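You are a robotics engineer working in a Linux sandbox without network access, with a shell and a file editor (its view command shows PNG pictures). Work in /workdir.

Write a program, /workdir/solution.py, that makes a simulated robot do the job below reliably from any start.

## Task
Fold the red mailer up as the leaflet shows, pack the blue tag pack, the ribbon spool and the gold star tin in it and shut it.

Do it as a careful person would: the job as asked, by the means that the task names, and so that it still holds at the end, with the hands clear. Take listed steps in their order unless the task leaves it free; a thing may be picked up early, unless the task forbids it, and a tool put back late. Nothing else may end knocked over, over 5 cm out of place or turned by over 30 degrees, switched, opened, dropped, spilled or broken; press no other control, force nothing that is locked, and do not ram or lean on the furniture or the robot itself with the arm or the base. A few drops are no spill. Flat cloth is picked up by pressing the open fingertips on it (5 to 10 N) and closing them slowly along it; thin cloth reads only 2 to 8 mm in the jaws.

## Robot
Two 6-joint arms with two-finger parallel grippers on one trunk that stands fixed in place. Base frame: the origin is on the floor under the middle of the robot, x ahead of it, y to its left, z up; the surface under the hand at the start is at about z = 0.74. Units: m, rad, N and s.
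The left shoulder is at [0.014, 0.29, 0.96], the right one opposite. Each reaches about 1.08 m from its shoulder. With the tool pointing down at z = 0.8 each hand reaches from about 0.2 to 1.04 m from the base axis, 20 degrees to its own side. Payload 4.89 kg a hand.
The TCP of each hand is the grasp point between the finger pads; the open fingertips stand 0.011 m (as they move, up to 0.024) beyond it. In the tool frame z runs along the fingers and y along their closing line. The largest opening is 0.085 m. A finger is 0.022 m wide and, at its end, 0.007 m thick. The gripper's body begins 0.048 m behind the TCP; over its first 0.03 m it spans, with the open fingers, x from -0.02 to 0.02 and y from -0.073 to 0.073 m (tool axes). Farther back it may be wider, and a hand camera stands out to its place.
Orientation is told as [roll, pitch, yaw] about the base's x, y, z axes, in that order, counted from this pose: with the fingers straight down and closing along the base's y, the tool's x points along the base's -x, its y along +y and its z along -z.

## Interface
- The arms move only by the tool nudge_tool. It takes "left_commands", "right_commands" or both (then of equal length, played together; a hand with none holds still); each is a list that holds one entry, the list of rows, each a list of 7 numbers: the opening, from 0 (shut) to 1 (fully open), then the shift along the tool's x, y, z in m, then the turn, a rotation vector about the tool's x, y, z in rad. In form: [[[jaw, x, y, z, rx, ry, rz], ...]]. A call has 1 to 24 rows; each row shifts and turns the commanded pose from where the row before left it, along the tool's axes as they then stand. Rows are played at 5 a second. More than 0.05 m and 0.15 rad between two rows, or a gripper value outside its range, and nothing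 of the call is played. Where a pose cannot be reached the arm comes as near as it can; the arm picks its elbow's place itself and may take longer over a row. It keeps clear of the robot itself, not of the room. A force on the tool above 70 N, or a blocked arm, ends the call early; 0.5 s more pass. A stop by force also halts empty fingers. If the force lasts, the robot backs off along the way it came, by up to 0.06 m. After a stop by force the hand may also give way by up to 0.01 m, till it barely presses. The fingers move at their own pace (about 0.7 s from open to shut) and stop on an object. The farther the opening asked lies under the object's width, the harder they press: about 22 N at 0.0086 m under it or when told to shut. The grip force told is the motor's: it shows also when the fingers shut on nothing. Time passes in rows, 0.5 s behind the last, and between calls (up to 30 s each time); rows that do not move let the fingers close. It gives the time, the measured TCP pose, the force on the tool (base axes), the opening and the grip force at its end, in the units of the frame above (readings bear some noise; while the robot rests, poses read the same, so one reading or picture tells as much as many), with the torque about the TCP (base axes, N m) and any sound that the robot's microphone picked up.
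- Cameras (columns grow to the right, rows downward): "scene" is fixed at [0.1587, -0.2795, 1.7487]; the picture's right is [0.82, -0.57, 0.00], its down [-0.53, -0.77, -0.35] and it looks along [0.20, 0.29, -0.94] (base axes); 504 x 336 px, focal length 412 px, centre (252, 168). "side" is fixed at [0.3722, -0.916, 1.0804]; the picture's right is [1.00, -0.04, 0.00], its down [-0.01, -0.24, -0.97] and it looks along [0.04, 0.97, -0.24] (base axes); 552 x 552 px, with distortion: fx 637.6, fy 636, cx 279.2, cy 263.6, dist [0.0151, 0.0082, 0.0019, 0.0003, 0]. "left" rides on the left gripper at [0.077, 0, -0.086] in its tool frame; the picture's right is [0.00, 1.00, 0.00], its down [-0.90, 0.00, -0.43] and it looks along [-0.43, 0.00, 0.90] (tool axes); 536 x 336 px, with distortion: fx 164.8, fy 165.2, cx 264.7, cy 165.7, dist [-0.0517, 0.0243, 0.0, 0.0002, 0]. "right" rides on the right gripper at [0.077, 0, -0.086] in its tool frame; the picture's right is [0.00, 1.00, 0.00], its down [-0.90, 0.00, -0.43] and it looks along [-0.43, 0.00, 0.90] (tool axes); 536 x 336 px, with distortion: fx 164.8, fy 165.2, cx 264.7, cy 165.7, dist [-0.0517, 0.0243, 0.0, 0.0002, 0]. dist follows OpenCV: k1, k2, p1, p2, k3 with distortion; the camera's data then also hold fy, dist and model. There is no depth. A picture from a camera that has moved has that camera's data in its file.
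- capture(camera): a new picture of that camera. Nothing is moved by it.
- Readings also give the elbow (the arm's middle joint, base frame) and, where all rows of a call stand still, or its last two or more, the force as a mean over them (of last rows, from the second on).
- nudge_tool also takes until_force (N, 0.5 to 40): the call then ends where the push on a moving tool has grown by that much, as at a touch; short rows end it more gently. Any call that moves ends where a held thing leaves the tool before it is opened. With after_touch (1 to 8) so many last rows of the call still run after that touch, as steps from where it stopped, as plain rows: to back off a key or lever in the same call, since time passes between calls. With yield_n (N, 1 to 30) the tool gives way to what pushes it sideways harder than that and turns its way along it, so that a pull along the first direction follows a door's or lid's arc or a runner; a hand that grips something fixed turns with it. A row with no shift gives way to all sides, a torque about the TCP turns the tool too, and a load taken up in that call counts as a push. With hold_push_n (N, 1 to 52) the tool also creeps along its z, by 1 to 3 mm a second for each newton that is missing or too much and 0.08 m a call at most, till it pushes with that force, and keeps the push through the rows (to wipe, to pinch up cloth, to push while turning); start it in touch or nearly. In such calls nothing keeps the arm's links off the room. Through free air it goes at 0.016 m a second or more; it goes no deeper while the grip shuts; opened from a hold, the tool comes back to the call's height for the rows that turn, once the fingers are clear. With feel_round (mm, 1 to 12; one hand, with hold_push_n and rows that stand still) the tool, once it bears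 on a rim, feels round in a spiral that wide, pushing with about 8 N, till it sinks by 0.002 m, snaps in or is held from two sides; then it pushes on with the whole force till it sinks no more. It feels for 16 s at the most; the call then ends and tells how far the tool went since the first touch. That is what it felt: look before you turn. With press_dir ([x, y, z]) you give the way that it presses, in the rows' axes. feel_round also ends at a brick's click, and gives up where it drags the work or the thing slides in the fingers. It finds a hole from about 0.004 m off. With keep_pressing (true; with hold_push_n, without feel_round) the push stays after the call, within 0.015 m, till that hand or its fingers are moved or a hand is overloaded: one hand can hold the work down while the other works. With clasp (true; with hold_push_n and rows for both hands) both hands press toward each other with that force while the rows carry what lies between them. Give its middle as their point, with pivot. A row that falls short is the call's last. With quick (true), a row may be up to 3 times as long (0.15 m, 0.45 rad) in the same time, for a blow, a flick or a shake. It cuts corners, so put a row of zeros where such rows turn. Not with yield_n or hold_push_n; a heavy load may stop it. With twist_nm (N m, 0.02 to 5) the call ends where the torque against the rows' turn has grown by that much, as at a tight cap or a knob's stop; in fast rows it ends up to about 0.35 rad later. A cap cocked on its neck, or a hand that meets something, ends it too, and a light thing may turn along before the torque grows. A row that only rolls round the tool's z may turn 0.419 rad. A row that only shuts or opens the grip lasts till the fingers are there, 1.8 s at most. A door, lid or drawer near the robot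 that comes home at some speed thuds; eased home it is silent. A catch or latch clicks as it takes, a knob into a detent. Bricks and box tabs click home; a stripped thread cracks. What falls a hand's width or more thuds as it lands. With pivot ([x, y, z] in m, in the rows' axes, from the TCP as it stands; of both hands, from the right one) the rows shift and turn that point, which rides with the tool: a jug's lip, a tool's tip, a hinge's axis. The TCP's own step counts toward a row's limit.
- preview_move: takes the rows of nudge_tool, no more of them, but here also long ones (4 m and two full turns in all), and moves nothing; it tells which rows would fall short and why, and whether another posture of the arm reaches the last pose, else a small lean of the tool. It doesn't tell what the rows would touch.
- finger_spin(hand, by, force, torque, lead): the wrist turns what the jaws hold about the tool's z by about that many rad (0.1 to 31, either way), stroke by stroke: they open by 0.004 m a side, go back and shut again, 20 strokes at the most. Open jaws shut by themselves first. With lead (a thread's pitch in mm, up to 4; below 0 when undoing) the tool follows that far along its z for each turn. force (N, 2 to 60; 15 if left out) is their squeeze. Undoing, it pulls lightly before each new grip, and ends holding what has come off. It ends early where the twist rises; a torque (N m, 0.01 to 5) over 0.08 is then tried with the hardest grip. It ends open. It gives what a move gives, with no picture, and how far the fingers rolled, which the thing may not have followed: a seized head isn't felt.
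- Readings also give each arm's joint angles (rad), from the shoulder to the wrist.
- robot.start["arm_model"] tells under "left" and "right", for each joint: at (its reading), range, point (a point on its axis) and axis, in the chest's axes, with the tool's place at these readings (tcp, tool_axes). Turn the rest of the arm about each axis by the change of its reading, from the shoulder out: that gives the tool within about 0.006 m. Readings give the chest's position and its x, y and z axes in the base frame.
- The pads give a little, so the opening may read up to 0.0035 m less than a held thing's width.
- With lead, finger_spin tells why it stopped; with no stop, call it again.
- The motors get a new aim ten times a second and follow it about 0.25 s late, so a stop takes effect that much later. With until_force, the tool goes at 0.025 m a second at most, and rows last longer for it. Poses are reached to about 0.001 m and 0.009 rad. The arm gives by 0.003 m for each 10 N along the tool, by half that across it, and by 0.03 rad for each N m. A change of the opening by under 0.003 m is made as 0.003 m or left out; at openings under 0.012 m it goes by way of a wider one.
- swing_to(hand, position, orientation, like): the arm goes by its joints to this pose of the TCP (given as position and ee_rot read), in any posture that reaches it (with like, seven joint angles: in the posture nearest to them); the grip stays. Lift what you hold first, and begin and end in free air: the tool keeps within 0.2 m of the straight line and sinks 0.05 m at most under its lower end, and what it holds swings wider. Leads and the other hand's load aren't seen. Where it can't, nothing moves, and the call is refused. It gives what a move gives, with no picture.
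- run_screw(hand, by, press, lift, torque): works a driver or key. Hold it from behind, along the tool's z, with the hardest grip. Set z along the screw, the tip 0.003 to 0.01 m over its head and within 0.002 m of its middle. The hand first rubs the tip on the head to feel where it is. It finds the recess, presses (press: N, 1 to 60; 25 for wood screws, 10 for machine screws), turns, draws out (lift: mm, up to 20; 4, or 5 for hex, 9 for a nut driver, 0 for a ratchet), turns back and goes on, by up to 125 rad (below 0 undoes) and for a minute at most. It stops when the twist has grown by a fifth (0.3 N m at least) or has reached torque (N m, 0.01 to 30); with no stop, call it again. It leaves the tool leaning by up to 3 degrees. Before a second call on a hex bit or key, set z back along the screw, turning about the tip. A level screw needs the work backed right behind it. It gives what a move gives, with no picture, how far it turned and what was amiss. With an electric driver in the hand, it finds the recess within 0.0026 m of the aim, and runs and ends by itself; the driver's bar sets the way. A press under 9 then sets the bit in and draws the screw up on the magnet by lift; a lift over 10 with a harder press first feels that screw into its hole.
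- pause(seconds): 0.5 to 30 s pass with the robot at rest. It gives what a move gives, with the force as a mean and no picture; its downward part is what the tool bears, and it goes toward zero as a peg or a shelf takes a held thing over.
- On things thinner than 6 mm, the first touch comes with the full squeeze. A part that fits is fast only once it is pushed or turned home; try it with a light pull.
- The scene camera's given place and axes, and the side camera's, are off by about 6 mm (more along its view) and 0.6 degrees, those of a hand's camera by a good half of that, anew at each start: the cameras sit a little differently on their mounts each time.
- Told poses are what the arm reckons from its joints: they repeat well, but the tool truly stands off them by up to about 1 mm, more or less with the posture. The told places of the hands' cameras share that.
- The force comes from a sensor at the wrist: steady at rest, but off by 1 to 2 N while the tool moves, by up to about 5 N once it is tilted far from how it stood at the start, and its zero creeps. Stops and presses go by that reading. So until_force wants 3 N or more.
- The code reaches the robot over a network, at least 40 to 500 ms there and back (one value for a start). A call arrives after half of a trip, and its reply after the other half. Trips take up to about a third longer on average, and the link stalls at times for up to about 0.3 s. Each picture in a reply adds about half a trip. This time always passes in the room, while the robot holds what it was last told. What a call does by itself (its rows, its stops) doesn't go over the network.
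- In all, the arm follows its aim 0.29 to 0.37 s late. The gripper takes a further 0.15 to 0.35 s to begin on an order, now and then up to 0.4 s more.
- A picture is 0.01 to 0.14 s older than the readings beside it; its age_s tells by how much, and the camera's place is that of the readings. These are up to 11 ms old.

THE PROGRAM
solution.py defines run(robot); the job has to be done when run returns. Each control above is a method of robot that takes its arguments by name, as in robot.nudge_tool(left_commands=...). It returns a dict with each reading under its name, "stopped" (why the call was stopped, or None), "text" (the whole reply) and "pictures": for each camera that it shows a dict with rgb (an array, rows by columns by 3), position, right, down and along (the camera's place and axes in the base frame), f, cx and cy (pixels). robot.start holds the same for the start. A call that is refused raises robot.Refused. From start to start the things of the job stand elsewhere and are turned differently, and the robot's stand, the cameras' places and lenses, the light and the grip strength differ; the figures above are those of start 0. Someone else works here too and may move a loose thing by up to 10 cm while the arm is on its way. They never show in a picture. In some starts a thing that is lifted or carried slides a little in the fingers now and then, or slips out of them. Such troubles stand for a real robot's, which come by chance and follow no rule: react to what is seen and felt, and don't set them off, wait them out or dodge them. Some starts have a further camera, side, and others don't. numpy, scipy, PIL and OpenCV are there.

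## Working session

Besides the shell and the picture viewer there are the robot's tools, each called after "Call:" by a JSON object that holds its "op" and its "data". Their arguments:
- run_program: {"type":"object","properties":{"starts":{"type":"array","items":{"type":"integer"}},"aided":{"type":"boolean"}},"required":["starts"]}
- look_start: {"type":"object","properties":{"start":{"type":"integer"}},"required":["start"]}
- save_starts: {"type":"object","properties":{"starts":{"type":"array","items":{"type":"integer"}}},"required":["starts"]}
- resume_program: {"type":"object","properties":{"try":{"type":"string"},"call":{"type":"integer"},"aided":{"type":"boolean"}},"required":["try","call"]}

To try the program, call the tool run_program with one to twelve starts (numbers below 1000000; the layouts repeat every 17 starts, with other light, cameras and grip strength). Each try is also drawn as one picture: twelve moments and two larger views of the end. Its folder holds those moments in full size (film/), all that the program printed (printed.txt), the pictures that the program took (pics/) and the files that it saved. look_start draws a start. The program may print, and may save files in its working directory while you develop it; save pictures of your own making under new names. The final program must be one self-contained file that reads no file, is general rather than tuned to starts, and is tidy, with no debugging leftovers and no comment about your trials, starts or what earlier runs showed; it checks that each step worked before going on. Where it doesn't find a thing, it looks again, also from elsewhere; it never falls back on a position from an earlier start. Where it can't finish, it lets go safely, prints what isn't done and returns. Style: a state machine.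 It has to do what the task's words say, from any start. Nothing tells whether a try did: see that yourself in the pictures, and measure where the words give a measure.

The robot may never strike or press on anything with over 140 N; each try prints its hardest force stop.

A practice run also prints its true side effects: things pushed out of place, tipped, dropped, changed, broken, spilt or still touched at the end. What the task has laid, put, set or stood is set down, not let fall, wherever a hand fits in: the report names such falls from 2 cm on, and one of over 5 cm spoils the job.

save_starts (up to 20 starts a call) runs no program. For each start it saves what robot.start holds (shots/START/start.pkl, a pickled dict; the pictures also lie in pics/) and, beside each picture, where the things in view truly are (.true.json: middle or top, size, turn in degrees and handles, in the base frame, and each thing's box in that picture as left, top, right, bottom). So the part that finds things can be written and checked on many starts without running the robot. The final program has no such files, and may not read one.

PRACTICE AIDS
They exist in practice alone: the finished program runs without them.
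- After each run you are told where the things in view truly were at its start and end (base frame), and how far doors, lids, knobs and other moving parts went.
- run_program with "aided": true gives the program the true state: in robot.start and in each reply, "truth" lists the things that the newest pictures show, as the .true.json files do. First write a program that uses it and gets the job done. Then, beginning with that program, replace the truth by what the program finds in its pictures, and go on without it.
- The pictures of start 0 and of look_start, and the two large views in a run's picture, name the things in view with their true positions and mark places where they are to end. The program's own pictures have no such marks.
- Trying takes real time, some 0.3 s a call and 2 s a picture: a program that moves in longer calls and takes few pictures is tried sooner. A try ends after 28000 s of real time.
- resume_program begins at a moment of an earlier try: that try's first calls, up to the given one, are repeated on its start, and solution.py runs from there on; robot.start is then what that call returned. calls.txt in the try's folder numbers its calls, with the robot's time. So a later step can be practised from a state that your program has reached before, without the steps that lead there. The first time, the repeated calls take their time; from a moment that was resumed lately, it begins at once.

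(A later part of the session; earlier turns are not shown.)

```bash
cd /workdir && cat dev/lib1.py && cat dev/prim.py && cat dev/e13.py
```

```text
import numpy as np, cv2, json, pickle, os, time
from scipy.spatial.transform import Rotation as Rot
np.set_printoptions(precision=4,suppress=True,linewidth=200)
R0=np.diag([-1.,1.,-1.])
D=np.pi/180
def rpy2R(rpy): return Rot.from_euler('xyz',rpy).as_matrix()@R0
def R2rpy(R): return Rot.from_matrix(R@R0).as_euler('xyz')
def rv(v): return Rot.from_rotvec(v).as_matrix()
def Rx(a): return rv([a*D,0,0])
def Ry(a): return rv([0,a*D,0])
def Rz(a): return rv([0,0,a*D])
def V(*a): return np.array(a,float)
def ori(z,x):
    z=V(*z);z/=np.linalg.norm(z);x=V(*x);x-=z*(x@z);x/=np.linalg.norm(x)
    return np.stack([x,np.cross(z,x),z],1)
def tipz(j):
    y=0.037-0.0427*(1-j)
    return 0.011+np.sqrt(0.0575**2-y*y)-0.044
SHORT={'front wall':'F','back wall':'B','lid':'lid','tuck flap':'tuck','right lid wing':'Rw','left lid wing':'Lw','right back ear':'RBe','left back ear':'LBe','right front ear':'RFe','left front ear':'LFe','right outer wall':'Ro','right wall top':'Rt','right inner wall':'Ri','left outer wall':'Lo','left wall top':'Lt','left inner wall':'Li'}
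class Bot:
    """poses are fingertip poses in the mailer frame, mm"""
    def __init__(s,robot,resume=None):
        s.r=robot; s.last=robot.start; s.p={};s.R={};s.j={}; s.n=0
        for h in('left','right'): s.sync(h); s.j[h]=min(1,s.last[h+'_grip_width']/0.085)
        s.truth={}; s.states={}; s.x={}
        if resume:
            import glob
            s.states={k:v for k,v in pickle.load(open(glob.glob(f'/workdir/runs/{resume[0]:03d}_*')[0]+'/states.pkl','rb')).items() if k<=resume[1]}
            s.__dict__.update(pickle.loads(s.states[resume[1]])); s.note()
        else: s.note(); s.frame()
    def save(s):
        s.states[s.n]=pickle.dumps({k:getattr(s,k) for k in ('p','R','j','n','o','M','truth','x')}); pickle.dump(s.states,open('states.pkl','wb'))
    def note(s):
        s.now={t['name']:t for t in s.last.get('truth',[])}; s.truth.update(s.now)
    def frame(s,m=None):
        m=m or s.truth['red mailer']; s.o=V(m['centre'][0],m['centre'][1],0.74); s.M=Rz(m['yaw'])
    def sync(s,h):
        s.p[h]=np.array(s.last[h+'_position'],float); s.R[h]=rpy2R(s.last[h+'_ee_rot'])
    def world(s,p,R,j):
        R=s.M@R; return s.o+s.M@V(*p)/1000-R[:,2]*tipz(j),R
    def local(s,h,meas=False):
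        p,R=(np.array(s.last[h+'_position']),rpy2R(s.last[h+'_ee_rot'])) if meas else (s.p[h],s.R[h])
        return s.M.T@(p+R[:,2]*tipz(s.j[h])-s.o)*1000,s.M.T@R,s.j[h]
    def call(s,name,**kw):
        s.n+=1; L=getattr(s.r,name)(**kw)
        if 'time' in L: s.last=L
        if 'truth' in L: s.last['truth']=L['truth']; s.note()
        s.save()
        return L
    def move(s,left=None,right=None,step=40,turn=8,tag='',quiet=False,**kw):
        """each hand: list of (p,R,j) (None keeps); equal lengths"""
        W={h:([w] if isinstance(w,tuple) else w) for h,w in(('left',left),('right',right)) if w is not None}
        if type(s.r).__name__=="Mock": s.r.tag=tag
        cur={h:s.local(h) for h in W}; seq={h:[] for h in W}
        for i in range(max(map(len,W.values()))):
            tg={};n=1
            for h in W:
                w=tuple(W[h][min(i,len(W[h])-1)])+(None,None)
                t=[cur[h][k] if w[k] is None else w[k] for k in range(3)]; t[0]=V(*t[0]); tg[h]=t
                ang=np.linalg.norm(Rot.from_matrix(cur[h][1].T@t[1]).as_rotvec())/D
                n=max(n,int(np.ceil(np.linalg.norm(t[0]-cur[h][0])/step-1e-6)),int(np.ceil(ang/turn-1e-6)))
            for h in W:
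                a,t=cur[h],tg[h]; w=Rot.from_matrix(a[1].T@t[1]).as_rotvec()
                for k in range(1,n+1):
                    j=a[2]+(t[2]-a[2])*k/n
                    seq[h].append((*s.world(a[0]+(t[0]-a[0])*k/n,a[1]@rv(w*k/n),j),j))
                cur[h]=t
        N=len(next(iter(seq.values())))
        for k in range(0,N,24):
            cmd={}
            for h in W:
                rows=[]
                for p,R,j in seq[h][k:k+24]:
                    rows.append([float(v) for v in (min(1,max(0,j)),*(s.R[h].T@(p-s.p[h])),*Rot.from_matrix(s.R[h].T@R).as_rotvec())]); s.p[h],s.R[h],s.j[h]=p,R,j
                cmd[h+'_commands']=[rows]
            L=s.call('nudge_tool',**cmd,**kw)
            short=[l for l in L['text'].split('\n') if 'out of reach' in l]
            if short: print('SHORT',short[0][:260]); [s.sync(h) for h in W]; s.save(); break
            if L['stopped'] or kw.get('hold_push_n') or kw.get('yield_n'):
                for h in W: s.sync(h)
                s.save()
                if L['stopped']: break
        if not quiet or L['stopped']: s.show(tag,W)
        return L
    def show(s,tag='',hands=('left','right')):
        L=s.last; t=f"#{s.n} {tag} t={L['time']}"
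        for h in hands:
            m=s.local(h,True)[0]
            f=lambda v:','.join(f'{a:.1f}' for a in v)
            t+=f" |{h[0]} {f(m)} e{f(m-s.local(h)[0])} F{f(s.M.T@L[h+'_contact_force'])}"+(f" w{L[h+'_grip_width']*1000:.1f}" if L[h+'_grip_width']>0.0004 else '')
        print(t, ('TOUCH' if 'as much as was asked' in (L['stopped'] or '') else L['stopped'] or ''), *[l for l in L['text'].split('\n') if 'sound' in l or 'hear' in l], end=' ')
        s.angles()
    def angles(s):
        t=' '.join(f"{v}={s.now['red mailer '+k]['now']:.0f}" for k,v in SHORT.items() if 'red mailer '+k in s.now and abs(s.now['red mailer '+k]['now'])>0.5)
        if 'red mailer' in s.now:
            m=s.now['red mailer']; t+=" @%d,%d,%d"%tuple(np.round(s.M.T@(V(*m['centre'])-s.o)*1000))+f" y{m['yaw']:.0f}"+(f" tilt{m['tilt']}" if m['tilt'] else '')
        print('>>',t if t!=getattr(s,'prev',None) else '')
        s.prev=t
    def cap(s,*cams):
        for c in cams: L=s.call('capture',camera=c)
        s.angles(); return L
    def pause(s,t):
        s.call('pause',seconds=t); s.show('pause',())
DOWN=ori([0,0,-1],[0,-1,0])
HAND={1:'right',-1:'left'}
Z=V(0,0,1)
def sn(a): return np.sin(a*D)
def cs(a): return np.cos(a*D)
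def mir(s,v): return V(s*v[0],v[1],v[2])
def tool(s,z,x): return ori(mir(s,z),mir(s,x))
def lean(s,t,cam=(0,-1,0),ty=0): return tool(s,(-np.tan(t*D),-np.tan(ty*D),-1),cam)
def ang(b,n): return b.truth['red mailer '+n]['now']
def mv(b,h,w,**kw): return b.move(**{h:w},**kw)
def mock(b): return type(b.r).__name__=='Mock'
def look(b,*cams):
    b.cap(*(cams or ('side' if 'side' in b.r.start['pictures'] else 'scene',)))
    if not mock(b) and 'red mailer' in b.now: b.frame()
def hold(b,h,p,R,j=0,F=30,hi=16,z=3):
    low=z+3+7*np.sqrt(1-R[2,2]**2)
    mv(b,h,[((p[0],p[1],z+hi),R,j),((p[0],p[1],low),)],quiet=True)
    d=b.local(h)[1].T@V(0,0,-1)
    mv(b,h,[((p[0],p[1],low),)]*4,hold_push_n=F,keep_pressing=True,press_dir=[float(v) for v in d],tag='hold')
def release(b,h,up=30):
    mv(b,h,[(b.local(h)[0]+Z*up,)],step=15,quiet=True); b.sync(h)
class Edge:
    def __init__(e,hinge,u,L,cam,tilt=10):
        e.h=V(*hinge)+Z*1.5; e.u=V(*u); e.L=L; e.R=ori(-e.u*sn(tilt)-Z*cs(tilt),cam); e.out=e.u*cs(tilt)-Z*sn(tilt)
    def at(e,a,r,off=0): return e.h+r*(e.u*cs(a)+Z*sn(a))+off*(e.u*sn(a)-Z*cs(a))
    def finger(e,p,j): return (p-e.out*j*42.5,e.R,j)
def crease(b,h,e,pre=10,top=58,tag=''):
    j=0.3; P=e.at(0,e.L+7)-Z*1.5
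    mv(b,h,[e.finger(P+Z*30,j),e.finger(P+Z*6,j)],quiet=True)
    mv(b,h,[e.finger(P-Z*4,j)],step=3,until_force=3,tag='table')
    A=lambda:b.local(h)[0]+e.out*j*42.5
    z0=A()[2] if not mock(b) else 0.7
    P[2]=z0
    mv(b,h,[e.finger(P,j),e.finger(P-e.u*13,j)],step=3,until_force=3.5,tag='edge')
    L=(A()-e.h)@e.u if not mock(b) else e.L
    pt=lambda a,p,dz=0:e.finger(e.at(a,L-p)+Z*(z0-1.5+dz),j)
    mv(b,h,[pt(0,0,-1),pt(0,pre/2,-1),pt(0,pre,-1),pt(0,pre,-1)]+[pt(a,pre,-0.5) for a in (1,2.5,4.5,7,10,14,18,23,28,34,40,46,52,top)],tag=tag+' L%.1f'%L)
    mv(b,h,[pt(a,pre) for a in (50,40,32)]+[pt(30,-12)],quiet=True)
def push_up(b,h,e,end=80,deep=22):
    j=0.5; pt=lambda a:e.finger(e.at(a,e.L,1.5)+e.R[:,2]*np.interp(a,[15,40,80],[10,12,deep]),j)
    mv(b,h,[e.finger(e.at(0,e.L+8)+Z*25,j),e.finger(e.at(0,e.L+8)+Z*5,j)]+[pt(a) for a in list(range(15,end,8))+[end]],tag='up')
def pinch(b,h,e,a=80,deep=22):
    p=e.at(a,e.L-deep)
    mv(b,h,[(p-e.out*(j*42.5-1.5),e.R,j) for j in (0.4,0.3,0.2,0.1)]+[(p,e.R,0)]*4,tag='pinch')
def carry(b,hands,o,yaw):
    M=Rz(yaw); T=b.M.T@M; t=b.M.T@(o-b.o)*1000; W={}
    for h in hands:
        p,R,j=b.local(h); dy=np.degrees(np.arctan2(T[1,0],T[0,0])); n=max(2,int(np.linalg.norm(t)/15+abs(dy)/4))
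        W[h]=[(Rz(dy*k/n)@p+t*k/n,Rz(dy*k/n)@R) for k in range(1,n+1)]
    b.move(**W,tag='carry'); b.o,b.M=o,M; b.save()
def back_wall(b,s=-1):
    h,g=HAND[s],HAND[-s]; e=Edge((s*15,254.1,0),(0,1,0),66,(s,0,0)); HR=lean(-s,42)
    b.move(**{g:((-s*20,185,120),HR,0),h:((s*40,300,150),e.R,0.3)},quiet=True)
    hold(b,g,(-s*20,185),HR)
    crease(b,h,e,tag='tuck'); b.angles()
    push_up(b,h,e); pinch(b,h,e)
    release(b,g); mv(b,g,((-s*20,20,30),),quiet=True); hold(b,g,(-s*20,20),HR,F=20)
    def ch(a):
        f=80+a*48/138; d=V(0,cs(f),sn(f)); return (V(s*15,61.5+193.6*cs(a),1.5+193.6*sn(a))+44*d,ori(-d,(s,0,0)))
    mv(b,h,[ch(a) for a in range(4,61,7)],tag='chain')
    m=b.o; tx=min(0.62,m[0]+0.18)
    carry(b,(h,g),V(tx,max(m[1],0.08)+0.03,0.74),-90)
    mv(b,h,[ch(a) for a in (50,40,32)],quiet=True)
    release(b,g); HS=lean(-s,25)
    mv(b,g,((-s*160,0,30),HS),quiet=True); hold(b,g,(-s*160,0),HS,F=35)
    mv(b,h,[ch(a) for a in list(range(40,131,7))+[134,138]],tag='over'); b.cap('side')
    b.pause(8)
    mv(b,h,[ch(a) for a in range(131,79,-8)],tag='back')
    p,R=ch(83); mv(b,h,[(p,R,0.5)]*3+[(p-R[:,2]*50,)],tag='free'); b.sync(h)
    release(b,g); look(b)
def front_wall(b,s=1):
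    h,g=HAND[s],HAND[-s]; X=s*0; e=Edge((s*35,-61.5,0),(0,-1,0),72.4,(s,0,0)); HR=lean(-s,40)
    b.move(**{h:[((s*220,-40,150),),((s*200,-150,150),e.R,0.3)],g:[((-s*120,-40,300),),((-s*150,15,150),HR,0)]},quiet=True)
    b.move(**{g:((X,22,40),)},quiet=True)
    hold(b,g,(X,22),HR); mv(b,h,((s*35,-150,60),),quiet=True)
    crease(b,h,e,pre=11,tag='front'); push_up(b,h,e,end=88,deep=12)
    j=0.2; R=ori((0,sn(20),-cs(20)),(s,0,0)); out=V(0,-cs(20),-sn(20))
    pt=lambda a:(e.at(a,60,1.5)-out*j*42.5,R,j)
    mv(b,h,[pt(a) for a in (100,110,120,128,134,138)],tag='over'); b.cap('side'); b.pause(8)
    mv(b,h,[pt(a) for a in (125,110,95,80,68)]+[(pt(68)[0]+Z*50,)],tag='free')
    release(b,g); look(b)
def hold_in(b,s,F=30):
    """hand of side s presses the floor inside the box"""
    g=HAND[s]; R=lean(s,6,cam=(1,0,0)); p=b.local(g)[0]
    mv(b,g,[((p[0],p[1],max(p[2],125)),),((s*42,-4,125),R,0),((s*42,-4,40),)],quiet=True); hold(b,g,(s*42,-4),R,F=F)
def ear(b,s,f,top=152,wait=6):
    """f=+1 back, -1 front"""
    h=HAND[s]; R=lean(s,47)
    def pt(t,gap=0):
        w=np.interp(t,[0,60,150],[82,82,70]); up=V(0,f*cs(w),sn(w)); inn=V(0,-f*sn(w),cs(w)); X=V(s,0,0)
        n=X*sn(t)-inn*cs(t)
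        return (V(s*89.9,f*61.5,1.5)+15*up+42*(X*cs(t)+inn*sn(t))+n*(1.5+11*abs(n[1])+3*abs(n[0])+gap),R,0)
    mv(b,h,[(pt(0,12)[0]+V(s*45,0,12),R,0),pt(0,12)]+[pt(t) for t in range(0,91,15)],tag='ear90')
    mv(b,h,[pt(t) for t in (105,120,135,145,top)],tag='ear'); b.pause(wait)
    mv(b,h,[pt(t) for t in (135,115,95,75)]+[(pt(75)[0]+V(s*65,0,15),)],tag='free')
def ears(b,s):
    h=HAND[s]; p=b.local(h)[0]
    mv(b,h,[((p[0],p[1],max(p[2],125)),),((s*200,-10,125),lean(s,47),0),((s*190,70,45),)],quiet=True)
    hold_in(b,-s)
    ear(b,s,1); mv(b,h,((s*180,-40,40),),quiet=True); ear(b,s,-1); b.cap('side')
def side(b,s):
    h=HAND[s]; e=Edge((s*173.7,0,0),(s,0,0),69.6,(0,-1,0)); p=b.local(h)[0]
    mv(b,h,[((s*230,p[1],100),e.R,0.3)],quiet=True)
    crease(b,h,e,pre=9,tag='inner'); push_up(b,h,e); pinch(b,h,e)
    X=V(s,0,0)
    def ch(a):
        f=80+a/9; d=X*cs(f)+Z*sn(f); return (X*93.5+Z*1.5+80.5*(X*cs(a)+Z*sn(a))+47.6*d,ori(-d,(0,-1,0)))
    mv(b,h,[ch(a) for a in list(range(6,91,7))],tag='outer'); b.cap('side')
    R=DOWN; A=lambda x,z,j:(X*(x-j*42.5)+Z*z,R,j)
    mv(b,h,[A(95,129,0.35)]*3+[A(91-45*sn(r)+1.5*cs(r),80+45*cs(r)+1.5*sn(r),0.35) for r in (15,30,45)],tag='r45')
    mv(b,h,[A(91-45*sn(r)+1.5*cs(r),80+45*cs(r)+1.5*sn(r),0.25) for r in (60,72)]+[A(58,88,0.25)],tag='r80'); b.cap('side')
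    AB=lambda xa,xb,z:(X*(xa+xb)/2+Z*z,R,(xa-xb)/85)
    mv(b,h,[AB(58+k*11,37,88) for k in (1,2,3,4,4,4)],tag='span')
    mv(b,h,[AB(102,37,80),AB(100,39,72),AB(97,42,64),AB(96,48,56)],tag='r120'); b.cap('side')
    mv(b,h,[AB(95.5,56,49),AB(95.5,66,44),AB(95.5,76,41),AB(95.5,76,41)],tag='r165')
    mv(b,h,[(X*90+Z*40,R,j) for j in (0.12,0.08,0.04,0,0,0,0)],tag='shut'); b.cap('side')
    mv(b,h,[(X*88+Z*40,R,0.35)]*4+[(X*88+Z*120,)],tag='free'); b.cap('side')
def run(robot):
    if type(robot).__name__=='Mock':
        b=Bot(robot); back_wall(b); front_wall(b)
    else: b=Bot(robot,(21,46))
    mv(b,'left',((0,10,125),),quiet=True)
    ears(b,1); release(b,'left',110); look(b)
    ears(b,-1)
    side(b,-1)
```

```bash
cd /workdir && cat dev/kin.py && cat dev/mock.py && ls runs && ls runs/021_start9 && cat runs/021_start9/calls.txt | head -70
```

```text
import numpy as np, pickle
from scipy.spatial.transform import Rotation as Rot
def rod(a,t):
    K=np.array([[0,-a[2],a[1]],[a[2],0,-a[0]],[-a[1],a[0],0]]); return np.eye(3)+np.sin(t)*K+(1-np.cos(t))*K@K
class Arm:
    def __init__(s,start,h):
        m=start['arm_model'][h]; k=[0,1,3,4,5,6]; s.c=np.array(start['chest position'])
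        s.q0=np.array(m['at'])[k]; s.lim=np.array(m['range'])[k]; s.P=np.array(m['point'])[k]+s.c
        s.A=np.array(m['axis'])[k]; s.A/=np.linalg.norm(s.A,axis=1)[:,None]; s.t=np.array(m['tcp'])+s.c; s.R=np.array(m['tool_axes']).T
    def fk(s,q):
        R=np.eye(3);o=np.zeros(3);P=[];A=[]
        for i in range(6):
            p=R@s.P[i]+o;a=R@s.A[i];P.append(p);A.append(a)
            r=rod(a,q[i]-s.q0[i]);R=r@R;o=r@(o-p)+p
        return R@s.t+o,R@s.R,np.array(P),np.array(A)
    def ik(s,p,R,q,n=30):
        q=q.copy()
        for _ in range(n):
            t,Rc,P,A=s.fk(q); e=np.r_[p-t,0.3*Rot.from_matrix(R@Rc.T).as_rotvec()]
            if np.abs(e).max()<2e-4: break
            J=np.r_[np.cross(A,t-P).T,0.3*A.T]
            d=J.T@np.linalg.solve(J@J.T+2e-4*np.eye(6),e); d*=min(1,0.4/np.abs(d).max())
            q=np.clip(q+d,s.lim[:,0],s.lim[:,1])
        return q,np.abs(e).max()
    def caps(s,q,j=0):
        t,R,P,A=s.fk(q); z=R[:,2];x=R[:,0];y=R[:,1]
        S,E,W1,W2=P[1],P[2],P[3],P[4]; C=t-0.242*z; a=S-P[0]; a[2]=0; a/=np.linalg.norm(a)
        u=E+0.131*a-S;u/=np.linalg.norm(u); f=W1-E;f/=np.linalg.norm(f); w=C-W2;w/=np.linalg.norm(w); Z=np.array([0,0,1.])
        hw=0.045+0.011*j
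        return {'sh':(P[0]-.25*Z,P[0]+.02*Z,.06),'uh':(S-.1*a,S+.02*a,.06),'ua':(S,S+.4*u,.05),'eh':(E+.02*a,E+.14*a,.055),'fa':(E+.01*f,E+.39*f,.038),
         'w1':(W1-.02*a,W1+.12*a,.04),'w2':(W2-.01*w,W2+.11*w,.04),'w3':(C-.02*z,C+.13*z,.04),'lk':(t-.062*z-hw*y,t-.062*z+hw*y,.02),
         'fa1':(t-.062*z-hw*y,t+.015*z-.045*j*y,.012),'fa2':(t-.062*z+hw*y,t+.015*z+.045*j*y,.012),'cam':(t-.1*z-.04*x,t-.1*z+.082*x,.02)}
def segd(a,b,c,d):
    """all pairs distances between segments a-b (n) and c-d (m)"""
    u=(b-a)[:,None];v=(d-c)[None];w=a[:,None]-c[None]
    A=(u*u).sum(-1);B=(u*v).sum(-1);C=(v*v).sum(-1);Dd=(u*w).sum(-1);E=(v*w).sum(-1)
    s=np.clip((B*E-C*Dd)/np.maximum(A*C-B*B,1e-12),0,1);t=np.clip((B*s+E)/C,0,1);s=np.clip((B*t-Dd)/A,0,1)
    return np.linalg.norm(w+s[...,None]*u-t[...,None]*v,axis=-1)
def gap(c1,c2,k1=None,k2=None):
    k1=k1 or list(c1);k2=k2 or list(c2); f=lambda c,k,i:np.array([c[n][i] for n in k])
    d=segd(f(c1,k1,0),f(c1,k1,1),f(c2,k2,0),f(c2,k2,1))-f(c1,k1,2)[:,None]-f(c2,k2,2)[None]
    i,j=np.unravel_index(d.argmin(),d.shape); return d[i,j]*1000,k1[i]+'-'+k2[j]
def selfgap(c): return min(gap(c,c,['w1','w2','w3','lk','cam'],['sh','uh','ua']),gap(c,c,['fa'],['sh','uh']),gap(c,c,['lk','cam'],['fa','w1']))
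import sys,os,json,glob,io,contextlib; sys.path.insert(0,'/workdir/dev')
from kin import *
R0=np.diag([-1.,1.,-1.])
class Mock:
    class Refused(Exception): pass
    mock=True
    def __init__(s,n):
        st=pickle.load(open(f'/workdir/shots/{n}/start.pkl','rb')); s.A={h:Arm(st,h) for h in('left','right')}
        s.q={h:a.q0.copy() for h,a in s.A.items()}; s.p={h:np.array(st[h+'_position']) for h in s.A}
        s.R={h:Rot.from_euler('xyz',st[h+'_ee_rot']).as_matrix()@R0 for h in s.A}; s.j={h:1 for h in s.A}
        d={}
        for f in glob.glob(f'/workdir/shots/{n}/pics/*.true.json'):
            for t in json.load(open(f))['things']: d[t['name']]=t
        s.truth=list(d.values()); s.d=d; st['truth']=s.truth; s.start=st; s.n=0; s.t=0; s.log=[]; s.tag=''
    def read(s):
        L={'time':round(s.t,1),'stopped':None,'text':'','truth':s.truth}
        for h in s.A:
            L.update({h+'_position':s.p[h],h+'_ee_rot':Rot.from_matrix(s.R[h]@R0).as_euler('xyz'),h+'_contact_force':np.zeros(3),h+'_torque':np.zeros(3),h+'_grip_width':s.j[h]*0.085,h+'_grasp_force':0,h+'_joint angles':np.insert(s.q[h],2,0)})
        return L
    def nudge_tool(s,left_commands=None,right_commands=None,**kw):
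        s.n+=1; C={h:c[0] for h,c in(('left',left_commands),('right',right_commands)) if c}; w={}
        for k in range(len(next(iter(C.values())))):
            s.t+=0.2
            for h,rows in C.items():
                r=np.array(rows[k]); assert np.linalg.norm(r[1:4])<=0.0501 and np.linalg.norm(r[4:])<=(0.42 if np.abs(r[4:6]).max()<1e-3 else 0.1501),(s.n,r)
                s.p[h]=s.p[h]+s.R[h]@r[1:4]; s.R[h]=s.R[h]@Rot.from_rotvec(r[4:]).as_matrix(); s.j[h]=r[0]
                s.q[h],e=s.A[h].ik(s.p[h],s.R[h],s.q[h])
                if e>0.002: w['reach '+h]=min(w.get('reach '+h,(0,)),(-e*1000,'q='+str(np.round(s.q[h],1))))
                if abs(np.sin(s.q[h][4]))<0.25: w['sing '+h]=(abs(np.sin(s.q[h][4]))*100,'')
            c={h:s.A[h].caps(s.q[h],s.j[h]) for h in s.A}
            g=gap(c['left'],c['right'])
            if g[0]<15: w['arms']=min(w.get('arms',(99,)),g)
            for h in C:
                g=min(selfgap(c[h]),((2.74-s.q[h][2])*500,'elbow'))
                if g[0]<30: w['self '+h]=min(w.get('self '+h,(99,)),g)
                g=min(((min(c[h][k][0][2],c[h][k][1][2])-c[h][k][2]-0.74)*1000,k) for k in('fa','w1','w2','w3','cam'))
                if g[0]<30: w['low '+h]=min(w.get('low '+h,(99,)),g)
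        if w: s.log.append(f"#{s.n}{s.tag} "+'; '.join(f'{k} {v[0]:.0f} {v[1]}' for k,v in w.items()))
        s.t+=0.7; return s.read()
    def capture(s,camera): s.n+=1; return {'stopped':None,'text':'','truth':s.truth,'pictures':{}}
    def pause(s,seconds): s.n+=1; s.t+=seconds; return s.read()
if __name__=='__main__':
    os.makedirs('/tmp/mock',exist_ok=True); os.chdir('/tmp/mock'); G={}; exec(open('/workdir/solution.py').read(),G)
    for n in (map(int,sys.argv[1:]) if len(sys.argv)>1 else range(17)):
        m=Mock(n)
        with contextlib.redirect_stdout(io.StringIO()): G['run'](m)
        print(n,f'calls {m.n} t {m.t:.0f}',' | '.join(m.log[:6]),f'(+{len(m.log)-6})' if len(m.log)>6 else '')
002_start0
003_start9
004_start9
005_start9
006_start9
007_start9
008_start9
009_start9
010_start9
011_start9
012_start9
013_start9
014_start0
015_start14
015_start9
016_start9
017_start9
018_start7
019_start7
020_start7
021_start9
calls.txt
film
film.png
pics
printed.txt
solution.py
states.pkl
1 0.1 s capture
2 3.3 s nudge_tool
3 4.7 s nudge_tool
4 6.2 s nudge_tool
5 8.0 s nudge_tool
6 9.5 s nudge_tool
7 11.2 s nudge_tool
8 15.5 s nudge_tool
9 17.8 s nudge_tool
10 20.8 s nudge_tool
11 23.1 s nudge_tool
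12 24.1 s nudge_tool
13 25.8 s nudge_tool
14 26.9 s nudge_tool
15 28.3 s nudge_tool
16 30.8 s nudge_tool
17 34.4 s nudge_tool
18 35.6 s nudge_tool
19 36.7 s nudge_tool
20 38.1 s nudge_tool
21 39.2 s nudge_tool
22 40.6 s nudge_tool
23 44.3 s nudge_tool
24 44.4 s capture
25 52.9 s pause
26 55.0 s nudge_tool
27 56.6 s nudge_tool
28 57.7 s nudge_tool
29 57.8 s capture
30 63.3 s nudge_tool
31 65.1 s nudge_tool
32 66.2 s nudge_tool
33 67.7 s nudge_tool
34 70.2 s nudge_tool
35 71.2 s nudge_tool
36 72.6 s nudge_tool
37 73.9 s nudge_tool
38 78.2 s nudge_tool
39 79.7 s nudge_tool
40 82.9 s nudge_tool
41 85.0 s nudge_tool
42 85.0 s capture
43 93.6 s pause
44 95.7 s nudge_tool
45 96.7 s nudge_tool
46 96.8 s capture
```

View /workdir/runs/021_start9/film.png

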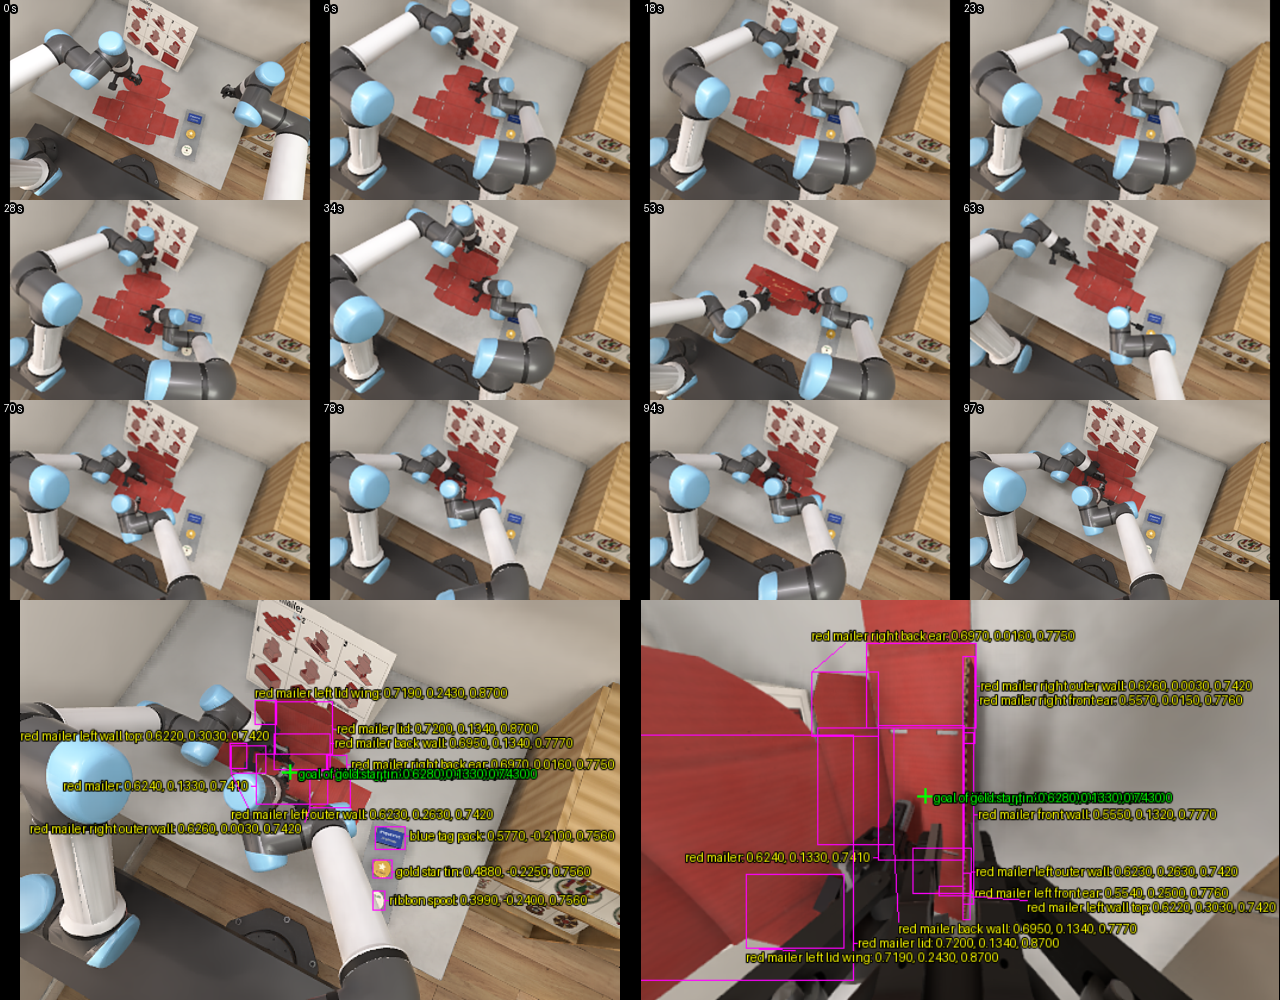

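```bash
cd /workdir && ls runs/021_start9/pics shots/9 shots/9/pics tmp && cat dev/m.py dev/ortho.py dev/last.sh && python3 -c "
import json
d=json.load(open('shots/9/pics/000_scene.true.json'))
for t in d['things']: print(t)
print({k:v for k,v in d.items() if k!='things'})"
```

```text
runs/021_start9/pics:
000_left.json
000_left.png
000_right.json
000_right.png
000_scene.json
000_scene.png
000_side.json
000_side.png
001_side.json
001_side.png
031_side.json
031_side.png
037_side.json
037_side.png
054_side.json
054_side.png
059_side.json
059_side.png

shots/9:
pics
start.pkl

shots/9/pics:
000_left.json
000_left.png
000_left.true.json
000_right.json
000_right.png
000_right.true.json
000_scene.json
000_scene.png
000_scene.true.json
000_side.json
000_side.png
000_side.true.json

tmp:
a.png
b.png
lay.py
m1.png
m2.png
m3.png
mont.py
t.py
import sys,cv2,numpy as np,glob,os
# m.py out ncols scale files...
out,n,sc=sys.argv[1],int(sys.argv[2]),float(sys.argv[3])
ims=[]
for f in sys.argv[4:]:
    crop=None
    if ':' in f: f,c=f.split(':'); crop=list(map(int,c.split(',')))
    im=cv2.imread(f)
    if crop: im=im[crop[1]:crop[3],crop[0]:crop[2]]
    im=cv2.resize(im,None,fx=sc,fy=sc,interpolation=cv2.INTER_CUBIC if sc>1 else cv2.INTER_AREA)
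    cv2.putText(im,os.path.basename(f)[:-4],(4,14),0,0.5,(0,255,0),1)
    ims.append(im)
H=max(i.shape[0] for i in ims);W=max(i.shape[1] for i in ims)
r=(len(ims)+n-1)//n
M=np.zeros((H*r,W*n,3),np.uint8)
for k,i in enumerate(ims): M[k//n*H:k//n*H+i.shape[0],k%n*W:k%n*W+i.shape[1]]=i
cv2.imwrite(out,M)
import json,cv2,numpy as np,sys
def proj(c,P):
    d=P-np.array(c['position']); z=d@np.array(c['along']); x=d@np.array(c['right'])/z; y=d@np.array(c['down'])/z
    k=c.get('dist',[0]*5); r2=x*x+y*y; s=1+k[0]*r2+k[1]*r2**2+k[4]*r2**3
    xd=x*s+2*k[2]*x*y+k[3]*(r2+2*x*x); yd=y*s+k[2]*(r2+2*y*y)+2*k[3]*x*y
    return np.stack([c['f']*xd+c['cx'],c.get('fy',c['f'])*yd+c['cy']],-1)
def ortho(f,c0,yaw,xr,yr,z,res):
    c=json.load(open(f[:-4]+'.json')); im=cv2.imread(f)
    X,Y=np.meshgrid(np.arange(xr[0],xr[1],res),np.arange(yr[1],yr[0],-res))
    a=np.radians(yaw); P=np.stack([c0[0]+np.cos(a)*X-np.sin(a)*Y,c0[1]+np.sin(a)*X+np.cos(a)*Y,X*0+z],-1)
    uv=proj(c,P).astype(np.float32)
    return cv2.remap(im,uv[...,0],uv[...,1],cv2.INTER_CUBIC)
cat $(ls -d /workdir/runs/* | tail -1)/printed.txt | sed 's/the force on the tool changed.*/FORCE/' | cut -c1-${1:-190}
{'name': 'red mailer', 'centre': [0.441, 0.099, 0.741], 'size': [0.186, 0.123, 0.003], 'yaw': -81.0, 'tilt': 0, 'foot_top_z': [0.74, 0.743], 'box': [179, 171, 242, 221]}
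{'name': 'blue tag pack', 'centre': [0.577, -0.21, 0.756], 'size': [0.075, 0.045, 0.016], 'yaw': -80.0, 'tilt': 0, 'foot_top_z': [0.748, 0.764], 'box': [298, 190, 323, 209]}
{'name': 'red mailer inside', 'top': [0.445, 0.1, 0.743], 'size': [0.142, 0.096], 'yaw': -81.0}
{'name': 'ribbon spool', 'centre': [0.399, -0.24, 0.756], 'size': [0.054, 0.054, 0.016], 'yaw': -80.0, 'tilt': 0, 'foot_top_z': [0.748, 0.764], 'box': [288, 244, 306, 261]}
{'name': 'gold star tin', 'centre': [0.488, -0.225, 0.756], 'size': [0.05, 0.05, 0.016], 'yaw': -80.0, 'tilt': 0, 'foot_top_z': [0.748, 0.764], 'box': [296, 218, 312, 233]}
{'name': 'red mailer back wall', 'centre': [0.538, 0.115, 0.741], 'moves': 'turns', 'axis': [0.16, -0.99, 0.0], 'pivot': [0.502, 0.109, 0.741], 'now': -0.0, 'shut_open': [90.0, 0.0], 'box': [192, 153, 247, 186]}
{'name': 'red mailer left back ear', 'centre': [0.518, 0.231, 0.741], 'handles': [[0.51, 0.252, 0.741]], 'moves': 'turns', 'axis': [0.99, 0.16, 0.0], 'pivot': [0.524, 0.204, 0.741], 'now': 0.0, 'shut_open': [90.0, 0.0], 'box': [177, 151, 199, 171]}
{'name': 'red mailer lid', 'centre': [0.633, 0.131, 0.741], 'moves': 'turns', 'axis': [0.16, -0.99, 0.0], 'pivot': [0.574, 0.121, 0.741], 'now': -0.0, 'shut_open': [90.0, 0.0], 'box': [201, 123, 255, 166]}
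{'name': 'red mailer left lid wing', 'centre': [0.616, 0.239, 0.741], 'handles': [[0.623, 0.269, 0.741]], 'moves': 'turns', 'axis': [0.99, 0.16, 0.0], 'pivot': [0.618, 0.212, 0.741], 'now': 0.0, 'shut_open': [90.0, 0.0], 'box': [190, 129, 207, 152]}
{'name': 'red mailer left outer wall', 'centre': [0.42, 0.227, 0.741], 'moves': 'turns', 'axis': [0.99, 0.16, 0.0], 'pivot': [0.426, 0.191, 0.741], 'now': 0.0, 'shut_open': [90.0, 0.0], 'box': [158, 165, 191, 205]}
{'name': 'red mailer right back ear', 'centre': [0.556, -0.001, 0.741], 'handles': [[0.556, -0.023, 0.741]], 'moves': 'turns', 'axis': [-0.99, -0.16, 0.0], 'pivot': [0.553, 0.027, 0.741], 'now': 0.0, 'shut_open': [90.0, 0.0], 'box': [242, 167, 262, 190]}
{'name': 'red mailer right lid wing', 'centre': [0.651, 0.023, 0.741], 'handles': [[0.668, -0.003, 0.741]], 'moves': 'turns', 'axis': [-0.99, -0.16, 0.0], 'pivot': [0.645, 0.05, 0.741], 'now': 0.0, 'shut_open': [90.0, 0.0], 'box': [246, 138, 270, 166]}
{'name': 'red mailer left wall top', 'centre': [0.414, 0.267, 0.741], 'moves': 'turns', 'axis': [0.99, 0.16, 0.0], 'pivot': [0.414, 0.263, 0.741], 'now': 0.0, 'shut_open': [90.0, 0.0], 'box': [157, 166, 171, 198]}
{'name': 'goods board', 'centre': [0.488, -0.225, 0.744], 'size': [0.11, 0.27, 0.008], 'yaw': -80.0, 'tilt': 0, 'foot_top_z': [0.74, 0.748], 'box': [276, 183, 329, 272]}
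{'name': 'red mailer tuck flap', 'centre': [0.725, 0.146, 0.741], 'handles': [[0.749, 0.15, 0.741]], 'moves': 'turns', 'axis': [0.16, -0.99, 0.0], 'pivot': [0.692, 0.141, 0.741], 'now': -0.0, 'shut_open': [90.0, 0.0], 'box': [213, 109, 258, 135]}
{'name': 'red mailer right outer wall', 'centre': [0.463, -0.029, 0.741], 'moves': 'turns', 'axis': [-0.99, -0.16, 0.0], 'pivot': [0.457, 0.007, 0.741], 'now': 0.0, 'shut_open': [90.0, 0.0], 'box': [231, 187, 263, 228]}
{'time_s': 0.0}
```

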